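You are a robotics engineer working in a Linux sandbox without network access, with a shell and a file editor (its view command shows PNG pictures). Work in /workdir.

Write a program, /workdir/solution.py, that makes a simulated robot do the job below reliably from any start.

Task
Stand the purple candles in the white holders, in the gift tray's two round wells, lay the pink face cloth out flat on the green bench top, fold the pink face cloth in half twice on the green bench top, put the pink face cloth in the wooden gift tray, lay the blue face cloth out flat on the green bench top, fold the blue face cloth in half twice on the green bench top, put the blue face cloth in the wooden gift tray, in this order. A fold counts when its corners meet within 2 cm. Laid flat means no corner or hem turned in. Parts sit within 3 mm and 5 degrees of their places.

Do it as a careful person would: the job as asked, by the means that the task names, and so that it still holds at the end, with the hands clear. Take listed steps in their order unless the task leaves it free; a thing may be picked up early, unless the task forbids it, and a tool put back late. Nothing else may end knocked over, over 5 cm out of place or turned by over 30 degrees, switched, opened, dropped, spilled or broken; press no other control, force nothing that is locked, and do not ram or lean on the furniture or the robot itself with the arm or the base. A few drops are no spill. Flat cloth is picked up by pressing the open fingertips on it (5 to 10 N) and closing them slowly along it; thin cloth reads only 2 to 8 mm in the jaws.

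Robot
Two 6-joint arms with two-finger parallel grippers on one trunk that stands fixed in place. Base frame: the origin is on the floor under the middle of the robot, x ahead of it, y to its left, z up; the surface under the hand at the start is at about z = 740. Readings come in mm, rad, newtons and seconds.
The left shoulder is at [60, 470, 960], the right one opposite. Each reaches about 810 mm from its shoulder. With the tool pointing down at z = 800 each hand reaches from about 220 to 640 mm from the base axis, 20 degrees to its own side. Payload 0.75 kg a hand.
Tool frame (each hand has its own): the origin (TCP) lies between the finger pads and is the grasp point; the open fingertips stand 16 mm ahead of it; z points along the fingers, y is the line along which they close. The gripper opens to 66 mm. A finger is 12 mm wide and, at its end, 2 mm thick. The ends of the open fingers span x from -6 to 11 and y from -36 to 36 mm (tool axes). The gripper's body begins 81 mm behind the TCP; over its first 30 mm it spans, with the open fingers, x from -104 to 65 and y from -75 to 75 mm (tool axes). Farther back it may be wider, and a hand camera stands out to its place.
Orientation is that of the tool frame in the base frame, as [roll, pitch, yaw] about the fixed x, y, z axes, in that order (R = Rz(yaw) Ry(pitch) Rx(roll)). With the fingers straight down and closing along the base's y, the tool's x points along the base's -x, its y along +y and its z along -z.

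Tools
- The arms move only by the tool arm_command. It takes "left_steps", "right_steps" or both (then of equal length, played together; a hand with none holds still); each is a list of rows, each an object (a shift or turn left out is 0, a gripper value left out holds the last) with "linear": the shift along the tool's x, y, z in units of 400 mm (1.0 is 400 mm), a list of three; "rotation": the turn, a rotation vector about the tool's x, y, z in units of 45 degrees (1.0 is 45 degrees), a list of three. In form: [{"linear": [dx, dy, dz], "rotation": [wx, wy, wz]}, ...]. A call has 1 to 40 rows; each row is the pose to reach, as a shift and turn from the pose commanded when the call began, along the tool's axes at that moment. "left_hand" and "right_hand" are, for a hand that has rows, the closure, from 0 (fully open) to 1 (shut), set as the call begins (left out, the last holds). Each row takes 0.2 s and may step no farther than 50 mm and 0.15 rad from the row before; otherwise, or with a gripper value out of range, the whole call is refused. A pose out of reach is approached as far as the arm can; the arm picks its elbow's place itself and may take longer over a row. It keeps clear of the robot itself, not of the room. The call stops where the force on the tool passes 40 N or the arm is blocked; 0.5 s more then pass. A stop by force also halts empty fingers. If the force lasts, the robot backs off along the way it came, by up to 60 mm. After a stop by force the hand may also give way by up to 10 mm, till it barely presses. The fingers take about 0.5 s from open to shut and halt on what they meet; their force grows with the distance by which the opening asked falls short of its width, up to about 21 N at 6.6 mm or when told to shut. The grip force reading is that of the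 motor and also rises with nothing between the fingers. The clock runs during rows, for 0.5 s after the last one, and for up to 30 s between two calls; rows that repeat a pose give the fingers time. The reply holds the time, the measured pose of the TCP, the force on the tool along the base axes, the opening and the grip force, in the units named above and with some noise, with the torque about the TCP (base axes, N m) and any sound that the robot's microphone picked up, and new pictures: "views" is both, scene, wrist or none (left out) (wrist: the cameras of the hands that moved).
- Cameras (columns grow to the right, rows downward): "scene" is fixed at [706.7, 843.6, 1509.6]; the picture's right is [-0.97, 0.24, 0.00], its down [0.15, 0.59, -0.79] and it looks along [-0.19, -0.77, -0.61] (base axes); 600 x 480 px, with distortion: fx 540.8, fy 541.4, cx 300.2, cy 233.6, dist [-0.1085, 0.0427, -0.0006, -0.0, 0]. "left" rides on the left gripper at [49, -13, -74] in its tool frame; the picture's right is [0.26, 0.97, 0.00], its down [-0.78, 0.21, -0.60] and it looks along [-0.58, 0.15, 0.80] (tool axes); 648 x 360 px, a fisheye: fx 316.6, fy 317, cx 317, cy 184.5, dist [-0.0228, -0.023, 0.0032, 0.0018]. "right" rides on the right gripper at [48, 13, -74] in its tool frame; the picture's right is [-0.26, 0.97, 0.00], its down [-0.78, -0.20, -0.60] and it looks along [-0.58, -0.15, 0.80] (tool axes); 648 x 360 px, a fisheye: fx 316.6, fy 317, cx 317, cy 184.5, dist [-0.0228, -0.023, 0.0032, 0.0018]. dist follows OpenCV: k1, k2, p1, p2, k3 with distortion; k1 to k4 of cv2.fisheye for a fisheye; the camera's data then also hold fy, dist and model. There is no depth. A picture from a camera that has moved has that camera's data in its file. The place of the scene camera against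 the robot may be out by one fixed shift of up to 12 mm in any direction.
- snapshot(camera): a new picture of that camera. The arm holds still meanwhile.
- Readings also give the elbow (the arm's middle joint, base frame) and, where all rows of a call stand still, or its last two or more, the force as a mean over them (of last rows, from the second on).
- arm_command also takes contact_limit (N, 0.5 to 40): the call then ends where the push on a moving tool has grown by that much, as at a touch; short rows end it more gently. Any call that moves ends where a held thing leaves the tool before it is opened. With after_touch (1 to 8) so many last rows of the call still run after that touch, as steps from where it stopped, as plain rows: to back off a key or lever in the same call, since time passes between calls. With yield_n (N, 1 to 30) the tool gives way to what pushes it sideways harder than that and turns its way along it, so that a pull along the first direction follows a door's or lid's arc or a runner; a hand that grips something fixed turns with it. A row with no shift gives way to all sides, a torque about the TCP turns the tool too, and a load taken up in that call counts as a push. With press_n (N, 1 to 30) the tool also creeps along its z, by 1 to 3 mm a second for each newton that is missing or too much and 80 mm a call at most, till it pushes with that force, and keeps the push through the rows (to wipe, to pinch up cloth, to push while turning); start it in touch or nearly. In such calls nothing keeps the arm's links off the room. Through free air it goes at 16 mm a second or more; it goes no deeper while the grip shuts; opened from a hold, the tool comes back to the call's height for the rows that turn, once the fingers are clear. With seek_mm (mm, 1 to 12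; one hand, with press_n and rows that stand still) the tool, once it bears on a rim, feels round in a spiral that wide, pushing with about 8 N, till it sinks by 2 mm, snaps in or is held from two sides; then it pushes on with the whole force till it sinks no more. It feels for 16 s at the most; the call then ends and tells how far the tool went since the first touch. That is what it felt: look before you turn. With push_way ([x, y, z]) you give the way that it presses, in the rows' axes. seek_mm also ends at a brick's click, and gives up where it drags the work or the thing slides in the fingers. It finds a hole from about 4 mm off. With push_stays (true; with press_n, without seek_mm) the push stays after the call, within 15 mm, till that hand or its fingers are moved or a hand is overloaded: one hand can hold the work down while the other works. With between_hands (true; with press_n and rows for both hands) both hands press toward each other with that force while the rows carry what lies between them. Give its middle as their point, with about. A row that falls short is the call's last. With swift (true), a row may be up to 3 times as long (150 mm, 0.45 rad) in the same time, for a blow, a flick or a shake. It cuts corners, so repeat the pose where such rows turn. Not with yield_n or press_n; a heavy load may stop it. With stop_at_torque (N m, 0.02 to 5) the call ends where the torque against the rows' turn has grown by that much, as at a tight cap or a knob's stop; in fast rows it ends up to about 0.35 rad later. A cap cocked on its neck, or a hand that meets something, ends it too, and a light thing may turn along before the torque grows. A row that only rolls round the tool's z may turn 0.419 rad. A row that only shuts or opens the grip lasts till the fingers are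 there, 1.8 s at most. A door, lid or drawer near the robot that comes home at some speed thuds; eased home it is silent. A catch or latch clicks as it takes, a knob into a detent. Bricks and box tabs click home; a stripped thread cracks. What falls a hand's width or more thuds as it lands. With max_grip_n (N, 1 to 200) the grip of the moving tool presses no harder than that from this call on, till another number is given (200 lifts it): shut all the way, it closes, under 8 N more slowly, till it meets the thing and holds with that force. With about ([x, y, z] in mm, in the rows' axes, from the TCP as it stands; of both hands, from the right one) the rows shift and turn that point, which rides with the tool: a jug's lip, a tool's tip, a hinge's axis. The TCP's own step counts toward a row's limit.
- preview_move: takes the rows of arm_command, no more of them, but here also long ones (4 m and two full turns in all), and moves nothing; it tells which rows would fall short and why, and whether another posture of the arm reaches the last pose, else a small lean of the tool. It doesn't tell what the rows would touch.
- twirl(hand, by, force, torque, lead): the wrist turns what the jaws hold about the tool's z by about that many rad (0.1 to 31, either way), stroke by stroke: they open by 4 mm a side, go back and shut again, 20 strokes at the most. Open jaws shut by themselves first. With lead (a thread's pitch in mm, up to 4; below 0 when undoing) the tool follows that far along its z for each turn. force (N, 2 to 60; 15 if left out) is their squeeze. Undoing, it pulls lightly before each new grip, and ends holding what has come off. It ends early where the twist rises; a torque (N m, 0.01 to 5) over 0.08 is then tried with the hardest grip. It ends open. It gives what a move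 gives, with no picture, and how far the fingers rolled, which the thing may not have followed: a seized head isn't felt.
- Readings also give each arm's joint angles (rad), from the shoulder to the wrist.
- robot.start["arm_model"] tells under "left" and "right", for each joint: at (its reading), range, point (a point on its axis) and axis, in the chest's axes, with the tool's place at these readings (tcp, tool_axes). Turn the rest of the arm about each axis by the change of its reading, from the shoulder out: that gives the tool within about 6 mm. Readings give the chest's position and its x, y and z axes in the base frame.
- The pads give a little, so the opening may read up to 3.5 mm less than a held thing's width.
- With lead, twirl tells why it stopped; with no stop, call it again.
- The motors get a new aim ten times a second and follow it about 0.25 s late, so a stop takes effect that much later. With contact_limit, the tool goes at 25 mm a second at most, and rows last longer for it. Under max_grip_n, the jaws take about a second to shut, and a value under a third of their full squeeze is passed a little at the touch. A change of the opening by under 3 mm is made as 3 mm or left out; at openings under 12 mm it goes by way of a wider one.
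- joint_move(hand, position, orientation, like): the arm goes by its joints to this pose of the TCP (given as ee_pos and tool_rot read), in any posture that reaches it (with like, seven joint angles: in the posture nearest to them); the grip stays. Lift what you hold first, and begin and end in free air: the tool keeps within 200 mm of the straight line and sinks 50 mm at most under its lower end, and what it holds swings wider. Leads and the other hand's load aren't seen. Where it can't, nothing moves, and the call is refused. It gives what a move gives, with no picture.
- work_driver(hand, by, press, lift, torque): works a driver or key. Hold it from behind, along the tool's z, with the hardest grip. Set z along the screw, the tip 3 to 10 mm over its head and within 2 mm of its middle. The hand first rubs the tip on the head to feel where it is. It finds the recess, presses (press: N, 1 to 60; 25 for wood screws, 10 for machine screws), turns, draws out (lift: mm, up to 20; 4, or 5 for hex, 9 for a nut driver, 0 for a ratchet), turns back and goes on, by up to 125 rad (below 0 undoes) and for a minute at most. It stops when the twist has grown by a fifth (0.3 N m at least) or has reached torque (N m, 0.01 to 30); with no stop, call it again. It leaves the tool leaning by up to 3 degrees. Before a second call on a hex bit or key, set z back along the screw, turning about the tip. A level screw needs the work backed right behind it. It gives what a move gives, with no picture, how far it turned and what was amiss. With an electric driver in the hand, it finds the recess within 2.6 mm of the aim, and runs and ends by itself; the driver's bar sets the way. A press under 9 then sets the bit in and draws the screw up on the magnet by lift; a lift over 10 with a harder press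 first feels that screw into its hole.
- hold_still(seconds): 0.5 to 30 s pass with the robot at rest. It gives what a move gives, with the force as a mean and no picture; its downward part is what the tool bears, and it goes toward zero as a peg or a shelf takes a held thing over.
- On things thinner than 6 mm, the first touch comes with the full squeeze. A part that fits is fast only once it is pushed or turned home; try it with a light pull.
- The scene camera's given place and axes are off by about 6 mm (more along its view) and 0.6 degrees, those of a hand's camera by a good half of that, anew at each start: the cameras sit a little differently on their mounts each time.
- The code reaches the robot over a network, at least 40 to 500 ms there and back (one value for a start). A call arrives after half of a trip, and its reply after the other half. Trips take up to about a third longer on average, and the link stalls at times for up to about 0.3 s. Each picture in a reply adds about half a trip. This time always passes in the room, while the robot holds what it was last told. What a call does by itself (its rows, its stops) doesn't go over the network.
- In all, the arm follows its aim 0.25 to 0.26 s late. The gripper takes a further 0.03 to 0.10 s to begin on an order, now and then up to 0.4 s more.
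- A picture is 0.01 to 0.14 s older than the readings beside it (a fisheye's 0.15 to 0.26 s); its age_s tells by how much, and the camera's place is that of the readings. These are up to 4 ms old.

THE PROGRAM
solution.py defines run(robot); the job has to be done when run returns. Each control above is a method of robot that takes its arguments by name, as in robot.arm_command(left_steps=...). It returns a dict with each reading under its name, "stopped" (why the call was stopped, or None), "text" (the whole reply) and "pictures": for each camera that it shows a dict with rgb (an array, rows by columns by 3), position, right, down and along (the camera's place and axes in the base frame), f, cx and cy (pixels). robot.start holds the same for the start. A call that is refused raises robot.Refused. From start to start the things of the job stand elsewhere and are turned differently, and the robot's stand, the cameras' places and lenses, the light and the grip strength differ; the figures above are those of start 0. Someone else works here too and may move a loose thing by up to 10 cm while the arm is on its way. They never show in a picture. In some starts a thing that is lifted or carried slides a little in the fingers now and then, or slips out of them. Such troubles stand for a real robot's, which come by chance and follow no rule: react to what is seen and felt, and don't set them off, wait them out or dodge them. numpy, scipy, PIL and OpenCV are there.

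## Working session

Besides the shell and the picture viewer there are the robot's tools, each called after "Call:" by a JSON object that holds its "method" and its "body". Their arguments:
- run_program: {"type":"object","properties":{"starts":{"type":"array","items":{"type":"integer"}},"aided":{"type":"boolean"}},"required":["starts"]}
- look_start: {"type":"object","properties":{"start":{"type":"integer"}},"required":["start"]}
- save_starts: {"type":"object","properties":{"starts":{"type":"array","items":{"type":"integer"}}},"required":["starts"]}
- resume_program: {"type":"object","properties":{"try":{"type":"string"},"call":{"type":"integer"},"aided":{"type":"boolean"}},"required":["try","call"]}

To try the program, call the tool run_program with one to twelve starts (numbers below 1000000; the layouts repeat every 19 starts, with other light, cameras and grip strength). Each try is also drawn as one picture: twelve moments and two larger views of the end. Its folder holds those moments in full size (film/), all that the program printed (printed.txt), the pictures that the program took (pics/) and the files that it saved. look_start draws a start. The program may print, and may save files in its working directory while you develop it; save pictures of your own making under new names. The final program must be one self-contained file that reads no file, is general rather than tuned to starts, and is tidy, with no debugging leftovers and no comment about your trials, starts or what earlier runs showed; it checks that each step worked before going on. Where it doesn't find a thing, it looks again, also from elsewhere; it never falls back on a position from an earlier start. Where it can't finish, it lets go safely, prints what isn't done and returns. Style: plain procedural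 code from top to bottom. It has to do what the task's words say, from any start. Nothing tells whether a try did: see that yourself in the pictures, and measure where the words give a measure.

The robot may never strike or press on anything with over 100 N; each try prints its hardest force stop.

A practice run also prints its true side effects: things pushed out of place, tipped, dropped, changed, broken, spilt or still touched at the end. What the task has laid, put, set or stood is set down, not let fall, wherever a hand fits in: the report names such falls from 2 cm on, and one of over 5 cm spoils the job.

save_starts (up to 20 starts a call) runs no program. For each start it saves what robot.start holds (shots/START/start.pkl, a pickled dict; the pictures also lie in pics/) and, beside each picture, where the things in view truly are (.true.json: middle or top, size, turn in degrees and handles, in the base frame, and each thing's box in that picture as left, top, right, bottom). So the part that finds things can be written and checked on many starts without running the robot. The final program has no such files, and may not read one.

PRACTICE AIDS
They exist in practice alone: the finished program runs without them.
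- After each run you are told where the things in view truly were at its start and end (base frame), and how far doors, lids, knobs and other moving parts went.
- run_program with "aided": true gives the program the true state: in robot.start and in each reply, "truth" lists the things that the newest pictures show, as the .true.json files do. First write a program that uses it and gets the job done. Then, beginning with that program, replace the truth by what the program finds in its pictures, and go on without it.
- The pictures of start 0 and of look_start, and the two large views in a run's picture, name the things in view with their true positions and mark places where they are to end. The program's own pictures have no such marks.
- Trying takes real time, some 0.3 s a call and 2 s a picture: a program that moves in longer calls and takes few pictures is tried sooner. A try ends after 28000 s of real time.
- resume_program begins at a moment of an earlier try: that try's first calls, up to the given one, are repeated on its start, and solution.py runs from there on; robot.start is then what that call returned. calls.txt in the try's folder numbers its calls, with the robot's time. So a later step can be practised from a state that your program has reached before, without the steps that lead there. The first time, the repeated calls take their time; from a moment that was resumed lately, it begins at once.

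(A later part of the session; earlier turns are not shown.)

```bash
cd /workdir; cat src/p2_vision.py
```

```text
# ---------------------------------------------------------------- pictures

def picture(camera, reply=None):
    """A camera's picture (from the reply, else a new one) with its calibrated place and its colour maps."""
    if reply is None or camera not in (reply.get('pictures') or {}):
        reply = rig['robot'].snapshot(camera=camera)
    pic = dict(reply['pictures'][camera], camera=camera)
    pic['axes'] = np.array([pic['right'], pic['down'], pic['along']], float)
    pic['position'] = np.array(pic['position'], float)
    if camera == 'scene':
        pic['position'] += rig['scene_shift']
        pic['axes'] = pic['axes'] @ rig['scene_turn'].T
    else:
        arm = pic['arm'] = dict(rig[camera])
        change = arm['axes'] @ arm['read_axes'].T
        pic['position'] = arm['pose'][:3] + change @ (pic['position'] - arm['read_at']) + arm['axes'] @ arm['mount']
        pic['axes'] = pic['axes'] @ change.T
    pic['log'] = np.log(cv2.GaussianBlur(np.asarray(pic['rgb'], np.float32), (0, 0), 0.8) + 8.0)
    pic['log'] -= rig['cast'].get(camera, 0.0)
    red, blue = pic['log'][..., 0] - pic['log'][..., 1], pic['log'][..., 2] - pic['log'][..., 1]
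    pic.update(red=red, blue=blue, hue=np.degrees(np.arctan2(blue, red)), chroma=np.hypot(red, blue),
               greenness=-(red + blue) / 2)
    dark = ((pic['log'].max(axis=2) < np.log(46.0)) & ((blue < 0.15) | (pic['chroma'] < 0.25))).astype(np.uint8)
    pic['dark'] = cv2.morphologyEx(dark, cv2.MORPH_OPEN, np.ones((7, 7), np.uint8)) > 0
    return pic


def colour(pic, name):
    low, high, chroma = HUES[name]
    in_hue = (pic['hue'] - low) % 360 < high - low
    return (in_hue & (pic['chroma'] > chroma) & (pic['log'].max(axis=2) > np.log(36.0))).astype(np.float32)


def balance_colours():
    """Take each camera's colour cast from how it shows the green bench top."""
    for camera in ('scene',) + HANDS:
        pic = picture(camera, rig['robot'].start)
        green = pic['log'][colour(pic, 'green') > 0]
        if len(green) > 5000:
            rig['cast'][camera] = (np.median(green - green[:, 1:2], axis=0) - BENCH_GREEN).astype(np.float32)


def project(pic, points):
    x, y, z = np.moveaxis((points - pic['position']) @ pic['axes'].T, -1, 0)
    k = pic['dist']
    if pic['model'] == 'fisheye':
        radius = np.hypot(x, y) + 1e-9
        angle = np.arctan2(radius, z)
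        scale = angle * np.polyval([k[3], k[2], k[1], k[0], 1.0], np.minimum(angle, 1.3) ** 2) / radius
        u, v = x * scale, y * scale
    else:
        x, y = x / np.maximum(z, 1.0), y / np.maximum(z, 1.0)
        square = x * x + y * y
        scale = np.polyval([k[4], k[1], k[0], 1.0], square)
        u = x * scale + 2 * k[2] * x * y + k[3] * (square + 2 * x * x)
        v = y * scale + 2 * k[3] * x * y + k[2] * (square + 2 * y * y)
    return np.stack([pic['cx'] + pic['f'] * u, pic['cy'] + pic['fy'] * v], axis=-1)


def sample(image, pixels, outside=0.0):
    pixels = pixels.astype(np.float32)
    return cv2.remap(np.asarray(image, np.float32), pixels[..., 0], pixels[..., 1], cv2.INTER_LINEAR,
                     borderValue=outside)


def grid(low, high, step):
    """Points of a plan of the bench: the first index runs along x, the second along y."""
    return np.stack(np.meshgrid(np.arange(low[0], high[0], step), np.arange(low[1], high[1], step), indexing='ij'), -1)


def at_height(xy, height):
    xy = np.asarray(xy, float)
    return np.concatenate([xy, np.full(xy.shape[:-1] + (1,), TABLE + height)], axis=-1)


def plan_view(pic, image, points, height, outside=0.0):
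    return sample(image, project(pic, at_height(points, height)), outside)


def biggest_patch(mask):
    count, labels, stats, _ = cv2.connectedComponentsWithStats(mask.astype(np.uint8))
    return labels == 1 + np.argmax(stats[1:, cv2.CC_STAT_AREA]) if count > 1 else np.zeros(mask.shape, bool)


# ---------------------------------------------------------------- fitting models to edges

def line_edges(start, end, count):
    points = np.linspace(start, end, 2 * count + 1)[1::2]
    return np.stack([points, points + unit(np.subtract(end, start))], axis=1)


def circle_edges(middle, radius, count, arc=(0.0, 2 * np.pi)):
    angles = np.linspace(*arc, count, endpoint=False)[:, None] + [0.0, 0.03]
    return np.add(middle, radius * np.stack([np.cos(angles), np.sin(angles), 0 * angles], axis=-1))


def displaced(points, motion, pivot):
    return pivot + (points - pivot) @ turn(motion[:3]).T + motion[3:]


def fit_edges(pic, edges, pivot, spread, widths, motion=np.zeros(6), hidden=None):
    """The rigid motion (turn about pivot, shift) that lays a model's edges on the picture's, and how many then fit."""
    blind = cv2.dilate((pic['dark'] if hidden is None else pic['dark'] | hidden).astype(np.uint8), np.ones((7, 7)))
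    index = np.arange(len(edges))
    for width in widths:
        pixels = project(pic, displaced(edges, motion, pivot))
        normals = unit(pixels[:, 1] - pixels[:, 0])[:, ::-1] * [-1.0, 1.0]
        offsets = np.arange(-width - 1.0, width + 1.1, 0.5)
        across = pixels[:, :1] + normals[:, None] * offsets[:, None]
        profile, offsets = np.exp(sample(pic['log'], across)), offsets[2:-2]
        profile /= profile.mean(axis=(1, 2), keepdims=True)
        unseen = sample(blind, across, 1.0)[:, 2:-2] > 0
        contrast = length(profile[:, 4:] - profile[:, :-4]) * ~unseen
        best = np.clip((contrast * np.exp(-0.5 * (offsets / width) ** 2)).argmax(axis=1), 1, len(offsets) - 2)
        before, peak, after = (contrast[index, best + k] for k in (-1, 0, 1))
        found = (peak > 0.1) & (peak >= np.maximum(before, after)) & ~unseen[:, len(offsets) // 2]
        offset = offsets[best] + 0.25 * (before - after) / np.minimum(before - 2 * peak + after, -1e-6)
        targets, normals = (pixels[:, 0] + normals * offset[:, None])[found], normals[found]

        def misses(trial):
            gaps = ((project(pic, displaced(edges[found, 0], trial, pivot)) - targets) * normals).sum(axis=1)
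            return np.r_[np.sign(gaps) * np.sqrt(2 * np.log1p((gaps / 0.7) ** 2)) * 0.5, trial / spread]

        result = least_squares(misses, motion, x_scale=spread, max_nfev=20)
        motion = result.x
    return motion, int((np.abs(result.fun[:-6]) < 0.6).sum())


# ---------------------------------------------------------------- the tray, the bench and the hands' calibration

def from_tray(points):
    """Tray frame to base frame."""
    x, y, yaw = world['tray']
    return np.asarray(points, float) @ turn(UP * yaw).T + [x, y, TABLE]


def to_tray(points):
    x, y, yaw = world['tray']
    return (np.asarray(points, float) - [x, y, TABLE]) @ turn(UP * yaw)


def tray_outline(pic):
    """Samples of the tray's outline as this camera sees it, and the outward directions there (tray frame)."""
    eye = to_tray(pic['position'])
    edges, outward = [], []
    for axis, sign in itertools.product((0, 1), (-1, 1)):
        out = np.eye(3)[axis] * sign
        along = np.eye(3)[1 - axis] * TRAY_HALF[1 - axis]
        top = BLOCK_HEIGHT if (axis, sign) == (0, -1) else TRAY_HEIGHT
        middle = out * TRAY_HALF[axis] + UP * (0.0 if eye @ out > TRAY_HALF[axis] else top)
        edges.append(line_edges(middle - along, middle + along, 30 if axis else 18))
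        outward += [out] * len(edges[-1])
    return np.concatenate(edges), np.array(outward)


def tray_edges(pic):
    (x, y), wall, top, block = TRAY_HALF, TRAY_WALL, TRAY_HEIGHT, BLOCK_HEIGHT
    edges = [tray_outline(pic)[0], line_edges([x - wall, wall - y, top], [x - wall, y - wall, top], 12),
             line_edges([BLOCK_END, wall - y, block], [BLOCK_END, y - wall, block], 14)]
    for sign in (-1, 1):
        edges.append(line_edges([-x, sign * (y - wall), top], [x - wall, sign * (y - wall), top], 30))
        if sign * to_tray(pic['position'])[1] > y:
            edges.append(line_edges([-x, sign * y, top], [x, sign * y, top], 30))
    for well, filled in zip(WELLS, world['filled']):
        if not filled:
            edges.append(circle_edges(np.r_[well, block], WELL_RADIUS, 36))
    return from_tray(np.concatenate(edges))


def align_tray(pic, pivot, spread, hidden=None):
    """The motion of the tray's model that fits the picture: first by its colour against the bench, then by edges."""
    outline, outward = tray_outline(pic)
    woodness = (colour(pic, 'wood') - colour(pic, 'green')) * (1.0 if hidden is None else ~hidden)
    random = np.random.default_rng(0)
    motion, scatter, fits = np.zeros(6), spread * 1.3, []
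    for margin in (20.0, 16.0, 12.0, 9.0, 7.0, 5.0, 4.0, 3.0, 3.0, 2.0, 2.0, 2.0):
        probes = from_tray(np.array([outline[:, 0] - outward * margin, outline[:, 0] + outward * margin]))
        trials = motion + random.normal(size=(400, 6)) * scatter
        pixels = project(pic, pivot + np.einsum('tij,spj->tspi', turn(trials[:, :3]), probes - pivot) + trials[:, None, None, 3:])
        smooth = cv2.GaussianBlur(woodness, (0, 0), 0.4 * margin)
        scores = (sample(smooth, pixels[:, 0]) - sample(smooth, pixels[:, 1])).sum(axis=1)
        best = trials[np.argsort(0.5 * ((trials / spread) ** 2).sum(axis=1) - scores)[:25]]
        motion, scatter = best.mean(axis=0), 0.4 * scatter + 0.6 * best.std(axis=0)
    for start in [motion, np.zeros(6), *best[:3]]:
        fits.append(fit_edges(pic, tray_edges(pic), pivot, spread, (5, 3, 2, 2), start, hidden))
    return max(fits, key=lambda fit: fit[1])


def find_bench(pic):
    """Find the green top in a scene picture and level the camera by its edges; False if it doesn't show."""
    points = grid((100.0, -900.0), (1200.0, 900.0), 3.0)
    green = (plan_view(pic, colour(pic, 'green'), points, 0.0) > 0.5).astype(np.uint8)
    green = biggest_patch(cv2.morphologyEx(green, cv2.MORPH_OPEN, np.ones((3, 3))))
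    if green.sum() < 15000:
        return False
    middle = at_height(np.percentile(points[green], [0.1, 99.9], axis=0).mean(axis=0), 0.0)
    corners = middle + np.array([[-1, -1, 0], [1, -1, 0], [1, 1, 0], [-1, 1, 0]]) * np.r_[BENCH_HALF, 0.0]
    edges = np.concatenate([line_edges(corners[k - 1], corners[k], 50) for k in range(4)])
    mask = dict(pic, log=cv2.GaussianBlur(colour(pic, 'green'), (0, 0), 1.0)[..., None] * np.ones(3), dark=pic['dark'] & False)
    motion, count = fit_edges(mask, edges, middle, np.array([0.012, 0.012, 0.03, 30.0, 30.0, 20.0]), (20, 12, 7, 4, 3))
    dbg('bench', count, np.degrees(motion[:3]), motion[3:])
    if count < 60:
        return False
    levelling = turn(-motion[:3] * [1, 1, 0])
    rig['scene_turn'] = levelling @ rig['scene_turn']
    offset = pic['position'] - middle - motion[3:]
    rig['scene_shift'] = rig['scene_shift'] + UP * (TABLE + (levelling @ offset)[2] - pic['position'][2])
    world['bench'] = (pic['position'] - levelling @ offset)[:2] + [-BENCH_HALF, BENCH_HALF]
    return True


def find_tray(pic):
    """Find the tray in a scene picture; False if it doesn't show."""
    points = grid(*world['bench'], 3.0)
    wood = cv2.blur(plan_view(pic, colour(pic, 'wood'), points, TRAY_HEIGHT / 2), (5, 5)) > 0.3
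    wood = biggest_patch(cv2.morphologyEx(wood.astype(np.uint8), cv2.MORPH_OPEN, np.ones((21, 21))))
    known, guesses, fits = world.get('tray'), [], []
    if wood.sum() > 2000:
        middle, sides, angle = cv2.minAreaRect(points[wood].astype(np.float32))
        yaw = np.radians(angle) + (np.pi / 2 if sides[1] > sides[0] else 0.0)
        guesses = [np.r_[middle, wrap(yaw + end)] for end in (0.0, np.pi)]
    if known is not None:
        guesses = [known] + [guess for guess in guesses if np.cos(guess[2] - known[2]) > 0.0]
    for guess in guesses:
        world['tray'] = guess
        motion, count = align_tray(pic, at_height(guess[:2], 0.0), np.array([0.003, 0.003, 0.03, 8.0, 8.0, 0.5]))
        fits.append((count, guess + motion[[3, 4, 2]]))
    count, found = max(fits, key=lambda fit: fit[0], default=(0, None))
    if count > 90 and known is not None and abs(found[0] - known[0]) < 13.0:
        found[0] = known[0]   # shadows pass for the tray's ends, so only a clear shift along it counts
    world['tray'] = found if count > 90 else known
    dbg('tray', [f[0] for f in fits], found)
    return count > 90


def on_bench(xy, margin):
    low, high = world['bench']
    return np.all((xy > low + margin) & (xy < high - margin), axis=-1)


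def calibrate_mount(hand, pic):
    """Correct the camera's place on the hand by where the tips of the open fingers show."""
    arm, step = rig[hand], 0.25
    outline = grid((-10.0, -8.0), (16.1, 12.1), step)
    x, y = outline[..., 0], outline[..., 1]
    finger = ((y > 0) & (x < 8.0 - 0.33 * y) & (y > -0.45 * (2.0 + x))).astype(np.float32)
    tips = []
    for sign in (-1, 1):
        window = (grid((-18.0, -16.0), (24.1, 20.1), step) + [0.0, OPEN / 2]) * [1, sign]
        points = np.concatenate([window, np.full(window.shape[:2] + (1,), FINGERTIP[2])], axis=-1)
        seen = sample(pic['log'].max(axis=2) < np.log(62.0), project(pic, arm['pose'][:3] + points @ arm['axes'].T))
        _, quality, _, (column, row) = cv2.minMaxLoc(cv2.matchTemplate(seen, finger, cv2.TM_CCOEFF_NORMED))
        if quality < 0.8:
            return False
        tips.append([row * step - 8.0, sign * (OPEN / 2 + column * step - 8.0), FINGERTIP[2]])
    eye = arm['axes'].T @ (pic['position'] - arm['pose'][:3])
    scale = OPEN / (tips[1][1] - tips[0][1])
    arm['mount'] = arm['mount'] + UP * FINGERTIP[2] - (np.mean(tips, axis=0) - eye) * scale - eye
    return True


def nudge_hand(hand, motion):
    """Take a motion of the tray's model about the TCP as an error of the hand's pose where it now is."""
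    rig[hand]['nudge'] = rig[hand]['nudge'] - np.r_[turn(-motion[:3]) @ motion[3:], motion[:3]]
    update_pose(hand)


def forget_nudges():
    for hand in HANDS:
        rig[hand]['nudge'] = np.zeros(6)
        update_pose(hand)


def sightlines(hand, reply):
    """A hand's readings with its camera's lines of sight to the tray's edges (tool frame)."""
    arm, pic = rig[hand], picture(hand, reply)
    points = tray_edges(pic)[::4, 0]
    points = points[sample(np.ones(pic['dark'].shape), project(pic, points)[None])[0] > 0.5]
    return dict(arm, hand=hand, points=points, rays=unit(points - pic['position']) @ arm['axes'],
                eye=(pic['position'] - arm['pose'][:3]) @ arm['axes'])


def calibrate_arms(views):
    """Find the offsets of both arms and the shift of the scene camera with which all views of the tray agree."""
    doubts = np.r_[ARM_DOUBT, ARM_DOUBT, 10.0, 10.0, 0.01]

    def misses(values):
        rig['left']['offsets'], rig['right']['offsets'] = values[:10], values[10:20]
        gaps = [values / doubts] + [misreading(hand, FOLDED_ARM)[:3] / 2.0 for hand in HANDS]
        for view in views:
            error = misreading(view['hand'], view['angles'])
            axes = turn(error[3:]) @ view['read_axes']
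            to_points = view['points'] + values[20:] - (view['read_at'] + error[:3] + axes @ view['eye'])
            gaps.append(np.cross(to_points, view['rays'] @ axes.T).ravel() * np.sqrt(8.0 / len(to_points)))
        return np.concatenate(gaps)

    forget_nudges()
    values = least_squares(misses, np.zeros(len(doubts)), x_scale=doubts).x
    dbg('calibrated', np.degrees(values[:7]), values[7:10], np.degrees(values[10:17]), values[17:], 'cost %.1f' % (misses(values) ** 2).sum())
    for hand, offsets in zip(HANDS, values[:20].reshape(2, 10)):
        rig[hand]['offsets'] = offsets
        update_pose(hand)
    rig['scene_shift'] = rig['scene_shift'] + values[20:]
    world['tray'], world['bench'] = world['tray'] + values[20:] * [1, 1, 0], world['bench'] + values[20:22]


# ---------------------------------------------------------------- holders and candles

def ring_mean(image, inner, outer, step):
    reach = int(np.ceil(outer / step))
    radius = length(grid((-reach, -reach), (reach + 1, reach + 1), 1.0)) * step
    kernel = ((radius >= inner) & (radius <= outer)).astype(np.float32)
    return cv2.filter2D(image, -1, kernel / kernel.sum())


def part_scores(pic, kind, points, step, foot=0.0, height=None):
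    """For each point of a plan, how much the picture looks like an upright part standing there (0 to 1)."""
    radius, height = PARTS[kind]['radius'], height or PARTS[kind]['height']
    if kind == 'candle':
        top, middle, low = (plan_view(pic, colour(pic, 'purple'), points, foot + height * k) for k in (1.0, 0.65, 0.3))
        body = np.minimum.reduce([ring_mean(view, 0.0, radius - 2.0, step) for view in (top, middle, low)])
        return body - 0.4 * ring_mean(top, radius + 1.0, radius + 6.0, step)
    grey = ((pic['greenness'] < 0.12) & (pic['chroma'] < 0.33) & ~pic['dark']).astype(np.float32)
    grey, light = (plan_view(pic, image, points, foot + height) for image in (grey, pic['log'].min(axis=2)))
    rim = ring_mean(light, HOLDER_BORE + 0.5, radius - 0.5, step)
    contrast = np.minimum(rim - ring_mean(light, 13.0, HOLDER_BORE - 2.0, step),
                          rim - ring_mean(light, radius + 2.0, radius + 7.0, step))
    return ring_mean(grey, 0.0, radius, step) * np.tanh(np.maximum(contrast, 0.0) / 0.3)


def find_parts(pic, kind, low, high, step=2.0):
    """Places of up to two upright parts that stand on the bench within a rectangle, the clearest first."""
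    points = grid(np.subtract(low, 35.0), np.add(high, 35.0), step)
    in_tray = np.all(np.abs(to_tray(at_height(points, 0.0))[..., :2]) < TRAY_HALF + 8.0, axis=-1)
    inside = np.all((points >= low) & (points <= high), axis=-1) & on_bench(points, -15.0) & ~in_tray
    scores, places = part_scores(pic, kind, points, step) * inside, []
    while len(places) < 2 and scores.max() > 0.4:
        places.append(points.reshape(-1, 2)[scores.argmax()])
        dbg('quiet', kind, places[-1], scores.max())
        scores = scores * (length(points - places[-1]) > 36.0)
    return places


def part_edges(kind, top, axis, eye):
    """The edges of a part, seen from eye, whose top face has its middle at top."""
    radius, height = PARTS[kind]['radius'], PARTS[kind]['height']
    frame = turn(np.cross(UP, axis))
    view = frame.T @ (eye - top)
    facing, half = bearing(view), np.arccos(min(1.0, radius / length(view[:2])))
    if kind == 'holder':
        edges = [circle_edges(-0.5 * UP, radius - 0.2, 48), circle_edges(-0.7 * UP, HOLDER_BORE, 48)]
    else:
        edges = [circle_edges(0.0 * UP, radius - 1.4, 24, (facing - 1.1, facing + 1.1)),
                 circle_edges(-1.2 * UP, radius, 40, (facing + 1.5, facing + 2 * np.pi - 1.5))]
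    if half > 0.5:
        edges.append(circle_edges((2.5 - height) * UP, radius - 0.5, 16, (facing - 0.8 * half, facing + 0.8 * half)))
        for sign in (-1, 1):
            side = np.r_[radius * heading(facing + sign * half), 0.0]
            edges.append(line_edges(side - 8.0 * UP, side + (6.0 - height) * UP, 8))
    return top + np.concatenate(edges) @ frame.T


def fit_part(pic, kind, top, axis, spread):
    """Refine the middle of a part's top face and its axis; also gives how many edge points fit."""
    for widths in ((10, 6, 4), (3, 2, 2)):
        motion, count = fit_edges(pic, part_edges(kind, top, axis, pic['position']), top, spread, widths)
        top, axis = top + motion[3:], turn(motion[:3]) @ axis
    return top, axis, count
```

```bash
cd /workdir; cat src/p3_parts.py
```

```text
# ---------------------------------------------------------------- getting to know the bench

def pictures_of_bench():
    """The scene camera's picture and then, for as long as more are asked for, the hands' pictures from high up."""
    yield picture('scene', park(views='scene'))
    for hand, swing in itertools.product(HANDS, (-0.7, 0.0)):
        outward = heading(SIDE[hand] * swing)
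        pose = reaching(hand, at_height(rig[hand]['shoulder'][:2] + 360.0 * outward, 280.0), bearing(outward))
        pic = picture(hand, go(hand, pose, grip=OPEN, rest=2, views='wrist'))
        park([hand])
        yield pic
    yield picture('scene')


def look_at_tray(hand, poses):
    """The hand's lines of sight to the tray from the first of the poses at which its picture shows the tray well."""
    for pose in poses:
        reply = go(hand, raised(hand, 130.0), pose, grip=OPEN, rest=2, views='wrist')
        calibrate_mount(hand, picture(hand, reply))
        motion, count = align_tray(picture(hand, reply), rig[hand]['pose'][:3], np.array([0.06, 0.06, 0.08, 12.0, 12.0, 5.0]))
        dbg('look_at_tray', hand, count, np.degrees(motion[:3]), motion[3:], rig[hand]['mount'])
        if count >= 80:
            nudge_hand(hand, motion)
            return sightlines(hand, reply)
    raise GiveUp('the %s camera does not find the tray' % hand)


def far_viewpoint(height):
    """A pose from which the left hand, which doesn't reach the tray, looks across to it."""
    outward = heading(arm_bearing('left', world['tray']))
    poses = (pose_at('left', at_height(world['tray'][:2] - back * outward, height), bearing(outward), 0.45 * outward)
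             for back in range(260, 900, 20))
    return next(pose for pose in poses if in_reach('left', pose))


def over_tray(along, height):
    return pose_at('right', from_tray([along, 0.0, height]), world['tray'][2])


def survey():
    """Find the bench and the tray, and bring both hands and the scene camera into one frame."""
    balance_colours()
    if not any(find_bench(pic) for pic in pictures_of_bench() if pic['camera'] == 'scene'):
        raise GiveUp('the green bench top is not in view')
    if not any(find_tray(pic) for pic in pictures_of_bench()):
        raise GiveUp('the gift tray is not in view')
    world['eye'] = np.add(rig['robot'].start['pictures']['scene']['position'], rig['scene_shift'])
    views = [look_at_tray('left', [far_viewpoint(height) for height in (190.0, 225.0, 260.0)])]
    park(['left'])
    views.append(look_at_tray('right', [over_tray(-200.0, 160.0), over_tray(-190.0, 195.0), over_tray(-180.0, 230.0)]))
    reply = go('right', over_tray(WELLS[0, 0], 75.0), speed=120.0, rest=2, views='wrist')
    if sight_on_tray('right', reply, []):
        views.append(sightlines('right', reply))
    calibrate_arms(views)


# ---------------------------------------------------------------- holders and candles

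def look_for_parts(wanted):
    """The places of the loose parts of a kind; also notes what a hand or a carried part must clear on the bench."""
    forget_nudges()
    for pic in pictures_of_bench():
        if pic['camera'] == 'scene':
            find_tray(pic)
            points, cloth = grid(*world['bench'], 10.0), np.maximum(colour(pic, 'pink'), colour(pic, 'blue'))
            heaps = np.minimum(plan_view(pic, cloth, points, 5.0), plan_view(pic, cloth, points, 25.0)) > 0.5
            world.update(heaps=points[heaps & on_bench(points, 25.0)], parts=[])
        world['parts'] += [(kind, place) for kind in PARTS for place in find_parts(pic, kind, *world['bench'])]
        dbg('parts', pic['camera'], [(k, p) for k, p in world['parts']])
        places = [place for kind, place in world['parts'] if kind == wanted]
        if places:
            return places
    raise GiveUp('a %s is nowhere to be seen' % wanted)


def obstacles(apart_from):
    """Rows of x, y, radius and height for what stands on the bench, but for the part at the given place."""
    rows = [[*place, PARTS[kind]['radius'], PARTS[kind]['height'] + 7.0]
            for kind, place in world['parts'] if length(place - apart_from) > 30.0]
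    rows += [[*place, 7.0, 50.0] for place in world['heaps']]
    rows += [[*place[:2], 2.0, TRAY_HEIGHT] for place in from_tray(at_height(
        grid(-TRAY_HALF, TRAY_HALF + 1.0, 20.0).reshape(-1, 2), 0.0))]
    rows += [[*from_tray(np.r_[well, 0.0])[:2], WELL_RADIUS, 56.0 if filled == 'holder' else 80.0]
             for well, filled in zip(WELLS, world['filled']) if filled]
    return np.array(rows)


def best_grasp(hand, place, others):
    """The yaw and the forward lean that reach a place with the most room for the fingers, and their cost."""
    best = (np.inf, 0.0, 0.0)
    for swing in np.arange(-1.6, 1.61, 0.2):
        yaw = arm_bearing(hand, place) + swing
        fingers = place + np.outer([-42.0, 42.0], heading(yaw + np.pi / 2))
        room = (length(fingers[:, None] - others[:, :2]) - others[:, 2]).min()
        for lean in np.arange(0.0, 0.95 if abs(swing) < 0.9 else 0.01, 0.05):
            if all(in_reach(hand, pose_at(hand, at_height(place, h), yaw, lean * heading(yaw))) for h in (25.0, 110.0)):
                cost = 0.05 * abs(swing) + (0.5 + lean if lean else 0.0) + max(0.0, 25.0 - room) / 25.0
                best = min(best, (cost, yaw, lean))
                break
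    return best


def holds(hand, kind):
    return abs(rig[hand]['width'] + 0.5 - 2 * PARTS[kind]['radius']) < 3.5


def see_held_part(hand, kind, pic, axis_spread):
    """Measure where the part sits in the fingers (tool frame)."""
    arm = rig[hand]
    spread = np.array([axis_spread, axis_spread, 1e-3, 3.0, 3.0, 3.0])
    top, axis = arm['pose'][:3] + arm['axes'] @ arm['top'], arm['axes'] @ arm['axis']
    fits = [fit_part(pic, kind, top, axis, spread)]
    if fits[0][2] < 40:
        slid = [fit_part(pic, kind, top - slide * axis, axis, spread) for slide in (-7.0, 7.0, 14.0, 21.0)]
        fits += [fit for fit in slid if fit[2] > max(33, fits[0][2] + 5)]
    top, axis, count = max(fits, key=lambda fit: fit[2])
    if count > 28:
        arm['top'], arm['axis'] = arm['axes'].T @ (top - arm['pose'][:3]), arm['axes'].T @ axis
    dbg('held', kind, count, len(fits), arm['top'], np.degrees(arm['axis'][:2]), 'top', top, np.degrees(axis[:2]))


def pick_part(hand, kind, place, yaw, lean):
    """Close in on a part by the hand's camera, grip it near its top and lift it; False if it isn't held."""
    arm, part = rig[hand], PARTS[kind]

    def over(height):
        return pose_at(hand, at_height(place, height), yaw, lean * heading(yaw))

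    go(hand, raised(hand, 115.0), over(115.0), grip=OPEN)
    for search in (45.0, 20.0, 20.0):
        pic = picture(hand, go(hand, over(92.0), speed=120.0, rest=2, views='wrist'))
        seen = find_parts(pic, kind, place - search, place + search, 1.0)
        if not seen:
            return False
        top, _, count = fit_part(pic, kind, at_height(seen[0], part['height']), UP, np.array([0.01, 0.01, 1e-3, 4, 4, 3]))
        dbg('pick', hand, kind, 'expected', place, 'seen', seen[0], top, count)
        place = top[:2]
        if not in_reach(hand, shifted(over(part['height']), np.r_[-12.0 * heading(arm_bearing(hand, place)), 0.0])):
            return False
        if length(place - tip_of(arm['pose'])[:2]) < 10.0:
            break
    height = top[2] - TABLE
    go(hand, over(height + 14.0), speed=100.0)
    go(hand, over(height - part['grip']), speed=80.0)
    if length(tip_of(arm['pose']) - at_height(place, height - part['grip'])) > 2.5:
        go(hand, over(height - part['grip']))
    stay([hand], 3, grip=0.0)
    if not holds(hand, kind):
        stay([hand], 2, grip=OPEN)
        return False
    arm['top'] = arm['axes'].T @ (top - arm['pose'][:3]) * [1, 0, 1]
    arm['axis'] = unit(arm['axes'].T @ UP * [1, 0, 1])
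    reply = go(hand, shifted(arm['pose'], UP * 22.0), speed=120.0, rest=1, views='wrist')
    if holds(hand, kind):
        see_held_part(hand, kind, picture(hand, reply), 0.02)
    return holds(hand, kind)


def pose_for_foot(hand, kind, foot, yaw):
    """The pose that has the held part upright with the middle of its foot at a point."""
    arm = rig[hand]
    pose = pose_at(hand, foot, yaw)
    axis = tool_axes(pose) @ arm['axis']
    pose[4:] = unit(axis[:2]) * np.arccos(min(1.0, axis[2]))
    pose[:3] = foot - tool_axes(pose) @ (arm['top'] - PARTS[kind]['height'] * arm['axis'])
    return pose


def foot_of(hand, kind):
    arm = rig[hand]
    return arm['pose'][:3] + arm['axes'] @ (arm['top'] - PARTS[kind]['height'] * arm['axis'])


def carry_part(hand, kind, goal, yaw):
    """Carry the held part over what lies in its way to a point."""
    start = foot_of(hand, kind)
    others = obstacles(start[:2])
    gaps = length(np.linspace(start[:2], goal[:2], 30)[:, None] - others[:, :2]).min(axis=0) - others[:, 2]
    height = max(others[gaps < 55.0, 3].max(initial=0.0) + 16.0, 25.0, goal[2] - TABLE)
    go(hand, pose_for_foot(hand, kind, at_height(start[:2], height), rig[hand]['pose'][3]), speed=120.0)
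    if holds(hand, kind):
        go(hand, pose_for_foot(hand, kind, at_height(goal[:2], height), yaw), speed=160.0)
    return holds(hand, kind)


def let_go_of_part(hand):
    stay([hand], 2, grip=OPEN)
    return go(hand, shifted(rig[hand]['pose'], UP * 55.0), speed=150.0, rest=2, views='wrist')


def set_part_down(hand, kind, place, yaw):
    if carry_part(hand, kind, at_height(place, 25.0), yaw):
        go(hand, pose_for_foot(hand, kind, at_height(place, 10.0), yaw), speed=100.0)
        go(hand, pose_for_foot(hand, kind, at_height(place, -9.0), yaw), speed=20.0, contact_limit=7.0)
        let_go_of_part(hand)


def free_place(hand, origin, lean):
    """The roomiest place nearby that this hand reaches at its lean, and the right hand upright."""
    others, best = obstacles(origin), (-np.inf, origin)
    for place in grid(*world['bench'], 15.0).reshape(-1, 2):
        yaw = arm_bearing(hand, place)
        if (on_bench(place, 55.0) and in_reach('right', pose_at('right', at_height(place, 160.0), 0.0))
                and in_reach(hand, pose_at(hand, at_height(place, 130.0), yaw, lean * heading(yaw)))):
            room = (length(place - others[:, :2]) - others[:, 2]).min()
            best = max(best, (min(room, 75.0) - 0.02 * length(place - origin), place), key=lambda entry: entry[0])
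    return best[1]


def covered_by(pic, cylinders):
    """The pixels covered by upright cylinders, each given by its foot, radius and height."""
    mask = np.zeros(pic['dark'].shape, np.uint8)
    for foot, radius, height in cylinders:
        rings = np.concatenate([circle_edges(foot + UP * z, radius, 24)[:, 0] for z in (0.0, height)])
        cv2.fillConvexPoly(mask, cv2.convexHull(project(pic, rings).astype(np.int32)), 1)
    return mask > 0


def filled_wells():
    return [(from_tray(np.r_[well, BLOCK_HEIGHT]), WELL_RADIUS, 30.0 if filled == 'holder' else 50.0)
            for well, filled in zip(WELLS, world['filled']) if filled]


def sight_on_tray(hand, reply, cylinders):
    """Correct the hand's pose by the tray in its picture; False if the tray isn't where it was."""
    pic, spread = picture(hand, reply), np.array([0.01, 0.01, 0.015, 5.0, 5.0, 2.5])
    motion, count = align_tray(pic, rig[hand]['pose'][:3], spread, covered_by(pic, cylinders + filled_wells()))
    dbg('quiet sight', count, np.degrees(motion[:3]), motion[3:])
    found = count >= 44 and length(motion[3:]) < 14.0
    if found:
        nudge_hand(hand, motion)
    return found


def sight_on_mouth(hand, kind, reply, mouth):
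    """Measure the held part and the rim that it has to pass in one picture; None if the rim doesn't show."""
    see_held_part(hand, kind, picture(hand, reply), 0.015)
    held = [(foot_of(hand, kind), PARTS[kind]['radius'], PARTS[kind]['height'])]
    sight_on_tray(hand, reply, held)
    pic, held = picture(hand, reply), [(foot_of(hand, kind), PARTS[kind]['radius'] - 0.5, PARTS[kind]['height'])]
    radii = [WELL_RADIUS] if kind == 'holder' else [HOLDER_BORE, PARTS['holder']['radius'] - 0.2]
    edges = np.concatenate([circle_edges(mouth, radius, 140 // len(radii)) for radius in radii])
    spread, hidden = np.array([1e-3, 1e-3, 1e-3, 3.0, 3.0, 1e-3]), covered_by(pic, held)
    fits = [fit_edges(dict(pic, dark=hidden), edges, mouth, spread, (6, 3, 2), np.r_[0.0, 0.0, 0.0, start, 0.0])
            for start in itertools.product((0.0, -3.0, 3.0), repeat=2)]
    motion, count = max(fits, key=lambda fit: fit[1])
    dbg('mouth', [f[1] for f in fits], motion[3:], 'foot', foot_of(hand, kind) - mouth - motion[3:])
    return mouth + motion[3:] if count >= 14 else None


def seat_part(hand, kind, well):
    """Lower the held part into a well, or into the holder in it, till it is just over the floor there."""
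    part = PARTS[kind]
    depth = min(part['rim'] - part['floor'], part['height'] - part['grip'] - 2.0)
    mouth, yaw = from_tray(np.r_[well, part['rim']]), world['tray'][2]

    def lower_to(gap, **options):
        return go(hand, pose_for_foot(hand, kind, mouth + UP * gap, yaw), **options)

    if not carry_part(hand, kind, mouth + UP * 22.0, yaw):
        return False
    for _ in range(4):
        sighted = False
        for gap in (16.0, 9.0):
            reply = lower_to(gap, speed=80.0, rest=2, views='wrist')
            if not holds(hand, kind):
                return False
            seen = sight_on_mouth(hand, kind, reply, mouth)
            if seen is not None:
                mouth, sighted = seen, True
        if not sighted:
            return False
        for _ in range(4):
            lower_to(3.5)
            dbg('foot', foot_of(hand, kind) - mouth)
            if length((foot_of(hand, kind) - mouth)[:2]) < 1.1:
                break
        reply = lower_to(-7.0, speed=25.0, rest=1, contact_limit=6.0, views='wrist')
        see_held_part(hand, kind, picture(hand, reply), 0.04)
        dbg('in', foot_of(hand, kind) - mouth)
        if foot_of(hand, kind)[2] < mouth[2] - 3.5:
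            lower_to(2.0 - depth, speed=50.0)
            dbg('down', foot_of(hand, kind) - mouth)
            if foot_of(hand, kind)[2] < mouth[2] + 9.0 - depth:
                return True
        go(hand, shifted(rig[hand]['pose'], UP * (mouth[2] + 22.0 - foot_of(hand, kind)[2])), speed=120.0)
    return False


def shows_seated(hand, kind, well, reply):
    """Whether the hand's picture shows the part upright at its full depth."""
    foot = from_tray(np.r_[well, PARTS[kind]['floor']])
    radius, height = PARTS[kind]['radius'], PARTS[kind]['height']
    sight_on_tray(hand, reply, [(foot + UP * 19.0, WELL_RADIUS, height - 19.0)])
    pic, top = picture(hand, reply), foot + UP * height
    if kind == 'candle':
        rim = PARTS[kind]['rim'] - PARTS[kind]['floor']
        expected = covered_by(pic, [(foot + UP * rim, radius, height - rim)]) & ~pic['dark']
        seen = (colour(pic, 'purple') > 0) & covered_by(pic, [(foot + UP * rim, 1.6 * radius, height - 15.0)])
        dbg('seated', kind, (expected & seen).sum() / max(1, (expected | seen).sum()))
        return (expected & seen).sum() > 0.55 * (expected | seen).sum()
    motion, count = fit_edges(pic, part_edges(kind, top, UP, pic['position'])[:-32], top,
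                              np.array([0.05, 0.05, 1e-3, 3.0, 3.0, 3.0]), (10, 6, 3, 2))
    dbg('seated', kind, count, np.degrees(motion[:3]), motion[3:])
    return count > 29 and length(motion[3:5]) < 7.0 and abs(motion[5]) < 6.0


def leave_seated(hand, kind, well):
    """Let go of the part; unless it is then seen in its place, set it upright by gripping it crosswise. False if it is gone."""
    for swing in (np.pi / 2, 0.0):
        if shows_seated(hand, kind, well, let_go_of_part(hand)) or shows_seated(
                hand, kind, well, go(hand, shifted(rig[hand]['pose'], [-15.0, 0.0, 35.0]), rest=2, views='wrist')):
            return True
        dbg('STRAIGHTEN', kind)
        pose = pose_at(hand, from_tray(np.r_[well, PARTS[kind]['floor'] + PARTS[kind]['height'] - 14.0]), world['tray'][2] + swing)
        go(hand, shifted(pose, UP * 45.0))
        go(hand, pose, speed=25.0, contact_limit=9.0)
        stay([hand], 3, grip=0.0)
        there = holds(hand, kind)
    let_go_of_part(hand)
    return there


def stand_part(kind, index):
    """Bring a holder into a well, or a candle into the holder there."""
    for _ in range(12):
        places = look_for_parts(kind)
        grasps = [(best_grasp(hand, place, obstacles(place)), hand, place) for hand in HANDS for place in places]
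        (_, yaw, lean), hand, place = min(grasps, key=lambda entry: entry[0][0] + 0.5 * (entry[1] == 'left')
                                          + 1e-4 * length(entry[2] - world['tray'][:2]))
        direct = hand == 'right' and lean == 0.0
        if not direct:
            lean = max(lean, 0.25)
            stop = free_place(hand, place, lean)
        dbg('stand', kind, index, hand, place, yaw, lean)
        if not pick_part(hand, kind, place, yaw, lean):
            continue
        place = foot_of(hand, kind)[:2]
        if not direct:
            set_part_down(hand, kind, stop, arm_bearing(hand, stop))
        elif seat_part(hand, kind, WELLS[index]):
            if leave_seated(hand, kind, WELLS[index]):
                world['filled'][index] = kind
                return
        elif holds(hand, kind):
            set_part_down(hand, kind, place, yaw)
    raise GiveUp('a %s could not be stood in its place' % kind)


def stand_candles():
    far_first = np.argsort([from_tray(np.r_[well, 0.0])[1] for well in WELLS])
    for kind in ('holder', 'candle'):
        for index in far_first:
            stand_part(kind, index)
    forget_nudges()
```

```bash
cd /workdir; cat src/p4_seecloth.py
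```

```text
# ---------------------------------------------------------------- seeing cloth

def cloth_colour(pic, name):
    """Where the picture has the cloth's colour, which fades toward white in bright light."""
    red, blue = pic['red'], pic['blue']
    faded = (red < -0.02) & (blue > 0.1) if name == 'blue' else (red > 0.03) & (blue > -0.04) & (blue < 0.14 + 0.3 * red)
    return (colour(pic, name) > 0) | (faded & (pic['log'].max(axis=2) > np.log(140.0)))


def clear_of_fingers(pic, points):
    """Whether a hand's camera sees these points past its fingers and past the cloth in them."""
    arm = pic['arm']
    rays, tip = (points - pic['position']) @ arm['axes'], (tip_of(arm['pose']) - pic['position']) @ arm['axes']
    aside = np.abs(rays[..., 1] / rays[..., 2] - tip[1] / tip[2]) - arm['width'] / 2 / tip[2]
    return -rays[..., 0] / rays[..., 2] < np.interp(aside, [-0.06, -0.04, 0.0, 0.6], [1.2, 0.41, 0.41, 0.64])


def cloth_plan(pic, name, points, foot=0.0):
    """For points of a plan: +1 under the cloth, -1 beside it and 0 where the picture doesn't tell."""
    other = (pic['greenness'] > 0.08) | (pic['log'].max(axis=2) > np.log(50.0))
    hidden = covered_by(pic, filled_wells()) & (cv2.erode(colour(pic, name), np.ones((3, 3))) == 0)
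    signs = np.where(cloth_colour(pic, name), 1.0, -1.0 * other) * ~hidden
    plan = np.minimum(plan_view(pic, signs, points, foot), plan_view(pic, signs, points, foot + LAYER))
    low, high = world['bench']
    known = np.all((points > low - [60.0, -4.0]) & (points < high + [0.0, -4.0 if name == 'blue' else 60.0]), axis=-1)
    if pic['camera'] in HANDS:
        known &= clear_of_fingers(pic, at_height(points, foot))
    return (plan * known).astype(np.float32)


def cloth_outline(pic, name, foot=0.0, region=None):
    """The cloth's outline on the bench, counterclockwise in steps of 2 mm; None if it doesn't show."""
    low, high = world['bench'] + [[-60.0], [60.0]] if region is None else region
    plan = cloth_plan(pic, name, grid(low, high, 1.5), foot)
    patch = biggest_patch(cv2.GaussianBlur(plan, (0, 0), 1.0) > 0.1)
    if patch.sum() < 1500:
        return None
    contours, _ = cv2.findContours(patch.astype(np.uint8), cv2.RETR_EXTERNAL, cv2.CHAIN_APPROX_NONE)
    points = low + 1.5 * max(contours, key=len)[:, 0, ::-1]
    points = sum(np.roll(points, k, axis=0) for k in (-1, 0, 1)) / 3
    way = np.r_[0.0, np.cumsum(length(np.diff(points, axis=0)))]
    return np.stack([np.interp(np.arange(0.0, way[-1], 2.0), way, values) for values in points.T], axis=1)


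def area(outline):
    return cv2.contourArea(outline.astype(np.float32))


def side_of(direction, way):
    """An edge's direction and the direction into the cloth, for an edge that runs with (1) or against (-1) the outline."""
    return unit(direction), turned(unit(direction), way * np.pi / 2)


def outline_corners(outline):
    """The outline's corners, each with its two sides and with how much it looks like a corner of the cloth (0 to 1)."""
    def chords(near, far):
        return [np.roll(outline, -way * far, axis=0) - np.roll(outline, -way * near, axis=0) for way in (1, -1)]

    def bends(near, far):
        after, before = chords(near, far)
        return wrap(bearing(after.T) - bearing(-before.T))

    bend, sharp, true_bend = bends(0, 10), bends(1, 6), bends(3, 16)
    corners = []
    for index in np.flatnonzero((bend == maximum_filter1d(bend, 21, mode='wrap')) & (bend > 0.55)):
        sides = [side_of(chord[index], way) for chord, way in zip(chords(3, 16), (1, -1))]
        rightness = np.interp(true_bend[index], [0.7, 1.15, 1.45, 1.8, 2.4], [0.05, 0.4, 1.0, 1.0, 0.6])
        sharpness = np.clip(sharp[index] / max(true_bend[index], 0.7) / 0.85, 0.3, 1.0)
        place = outline[index] - 3.0 * unit(sides[0][0] + sides[1][0])
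        corners.append({'index': index, 'place': place, 'sides': sides, 'inset': 17.0, 'merit': rightness * sharpness})
    return corners


def straight_run(outline, index, way):
    """The points of the outline from one of them on, as far as they keep close to a straight line."""
    points = outline[(index + way * np.arange(min(150, len(outline) // 2))) % len(outline)] - outline[index]
    count = 2
    while count < len(points) and np.abs(points[:count] @ turned(unit(points[count]), np.pi / 2)).max() < 9.0:
        count += 1
    return outline[index] + points[:count]


def rectangle(outline, forward=(1.0, 0.0)):
    """The outline as a rectangle: its middle, its axis nearest to forward, its sides along and across that, and its misfit."""
    angle = np.radians(cv2.minAreaRect(outline.astype(np.float32))[2])
    axis = max((heading(angle + k * np.pi / 2) for k in range(4)), key=lambda direction: direction @ forward)
    axes = np.array([axis, turned(axis, np.pi / 2)])
    local = outline @ axes.T
    low, high = np.percentile(local, [8, 92], axis=0)
    beyond = np.maximum(low - local, local - high).max(axis=1)
    gaps = [length(local - corner).min() for corner in itertools.product(*zip(low, high))]
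    return {'middle': (low + high) / 2 @ axes, 'axes': axes, 'sides': high - low,
            'misfit': max(np.abs(beyond).max(), max(gaps))}


def corner_of(shape, far, left, inset):
    """A rectangle's corner (far and left are 1 or -1), held across the side that runs to the left or the right."""
    forward, sideways = -far * shape['axes'][0], -left * shape['axes'][1]
    place = shape['middle'] + shape['sides'] / 2 * [far, left] @ shape['axes']
    return {'place': place, 'sides': [(sideways, forward), (forward, sideways)], 'inset': inset}


def edge_hold(place, side):
    return {'place': place, 'sides': [side, (-side[0], side[1])], 'inset': 0.0}


def other_side(hold):
    return {**hold, 'sides': hold['sides'][::-1]}


def sight_hold(pic, name, hold, search, swing=0.45, least=0.5):
    """Put a corner or a point of an edge where the picture shows it; False if there is none near."""
    is_corner, arm = hold['inset'] > 0.0, 28 if pic['camera'] in HANDS else 50
    offsets = grid([-search - arm] * 2, [search + arm + 1] * 2, 1.0)
    plan = cloth_plan(pic, name, hold['place'] + offsets)
    known, window, total = (plan != 0).astype(np.float32), grid((-arm, -arm), (arm + 1, arm + 1), 1.0), 0.0
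    for along, inward in hold['sides']:
        responses = []
        for angle in np.linspace(-swing, swing, 9):
            u, v = window @ turned(along, angle), window @ turned(inward, angle)
            strips = [((u > 0) & (u < arm) & (np.abs(v) < 5.0)) * np.clip(sign * v, 0.0, 1.0) for sign in (1, -1)]
            inner, outer = (strip / strip.sum() for strip in strips)
            in_view = np.minimum(cv2.filter2D(known, -1, inner), cv2.filter2D(known, -1, outer))
            contrast = np.minimum(cv2.filter2D(plan, -1, inner - outer) / 2, in_view)
            responses.append(contrast / np.maximum(in_view, 0.6) - 0.1 * abs(angle))
        total = total + np.max(responses, axis=0) / 2
    astray = length(offsets) > search if is_corner else np.abs(offsets @ hold['sides'][0][0]) > 1.0
    scores = (total - 0.15 * (length(offsets) / search) ** 2 - 9.0 * astray).ravel()
    best = scores.argmax()
    dbg('quiet sight', pic['camera'], hold['place'], offsets.reshape(-1, 2)[best], float(total.ravel()[best]))
    if total.ravel()[best] < least:
        return False
    hold['place'] = hold['place'] + offsets.reshape(-1, 2)[best]
    return True


def inner_step(light, strip):
    """The pixel at which another layer begins on a strip that sticks out beside the uppermost one, as a mask."""
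    rises = ((np.roll(light, -3, axis=1) - np.roll(light, 3, axis=1)) * strip).sum(axis=0) / np.maximum(strip.sum(axis=0), 10)
    step = np.zeros(strip.shape, bool)
    step[strip[:, rises.argmax()].argmax(), rises.argmax()] = rises.max() > 0.22
    return step


def layer_corners(pic, name, corner, layers, foot):
    """In a picture from above: the uppermost layer's corner, then all points where a layer shows a corner.

    The uppermost layer is the evenly lit patch that is bounded by the shadows of the steps.
    """
    corner = dict(corner)
    sight_hold(pic, name, corner, 45, 0.2)
    local = grid((-25.0, -25.0), (45.0, 50.0), 0.5)
    points, top = corner['place'] + local @ np.array(corner['sides'][0]), foot + layers * LAYER
    light = np.log(cv2.GaussianBlur(np.asarray(pic['rgb'], np.float32).sum(axis=2), (0, 0), 1.0) + 24.0)
    light, coloured = plan_view(pic, light, points, top), cloth_colour(pic, name) | ((pic['blue'] > 0.2) & (name == 'blue'))
    even = (np.hypot(*np.gradient(light)) < 0.025) & binary_fill_holes(plan_view(pic, coloured, points, top) > 0.5)
    _, patches = cv2.connectedComponents(cv2.erode(even.astype(np.uint8), np.ones((5, 5))), connectivity=4)
    face = patches == np.bincount(patches[(local.min(axis=2) > 24.0) & (patches > 0)], minlength=1).argmax()
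    tip = local[face][local[face].sum(axis=1).argmin()]
    cloth = np.maximum(plan_view(pic, coloured, points, (foot + top) / 2), face)
    cloth = binary_fill_holes(biggest_patch(cv2.GaussianBlur(cloth, (0, 0), 1.5) > 0.5))
    pointed = (ring_mean(cloth.astype(np.float32), 0.0, 5.0, 0.5) < 0.42) & np.all(local < [28.0, 40.0], axis=2)
    pointed &= ring_mean(plan_view(pic, pic['dark'], points, top), 0.0, 5.0, 0.5) < 0.15
    pointed = cloth & (pointed | (local.min(axis=2) < -22.0))
    if layers > 2:
        strip = (local[..., 0] < tip[0] - 5.0) & (local[..., 1] > tip[1] + 4.0) & (local[..., 1] < 44.0)
        pointed |= inner_step(light, strip & (cv2.erode(cloth.astype(np.uint8), np.ones((5, 5))) > 0))
    dump('layers', local=local, points=points, face=face, cloth=cloth, pointed=pointed, top=top)
    return np.vstack([corner['place'] + (tip - 2.5) @ np.array(corner['sides'][0]), points[pointed]])
```

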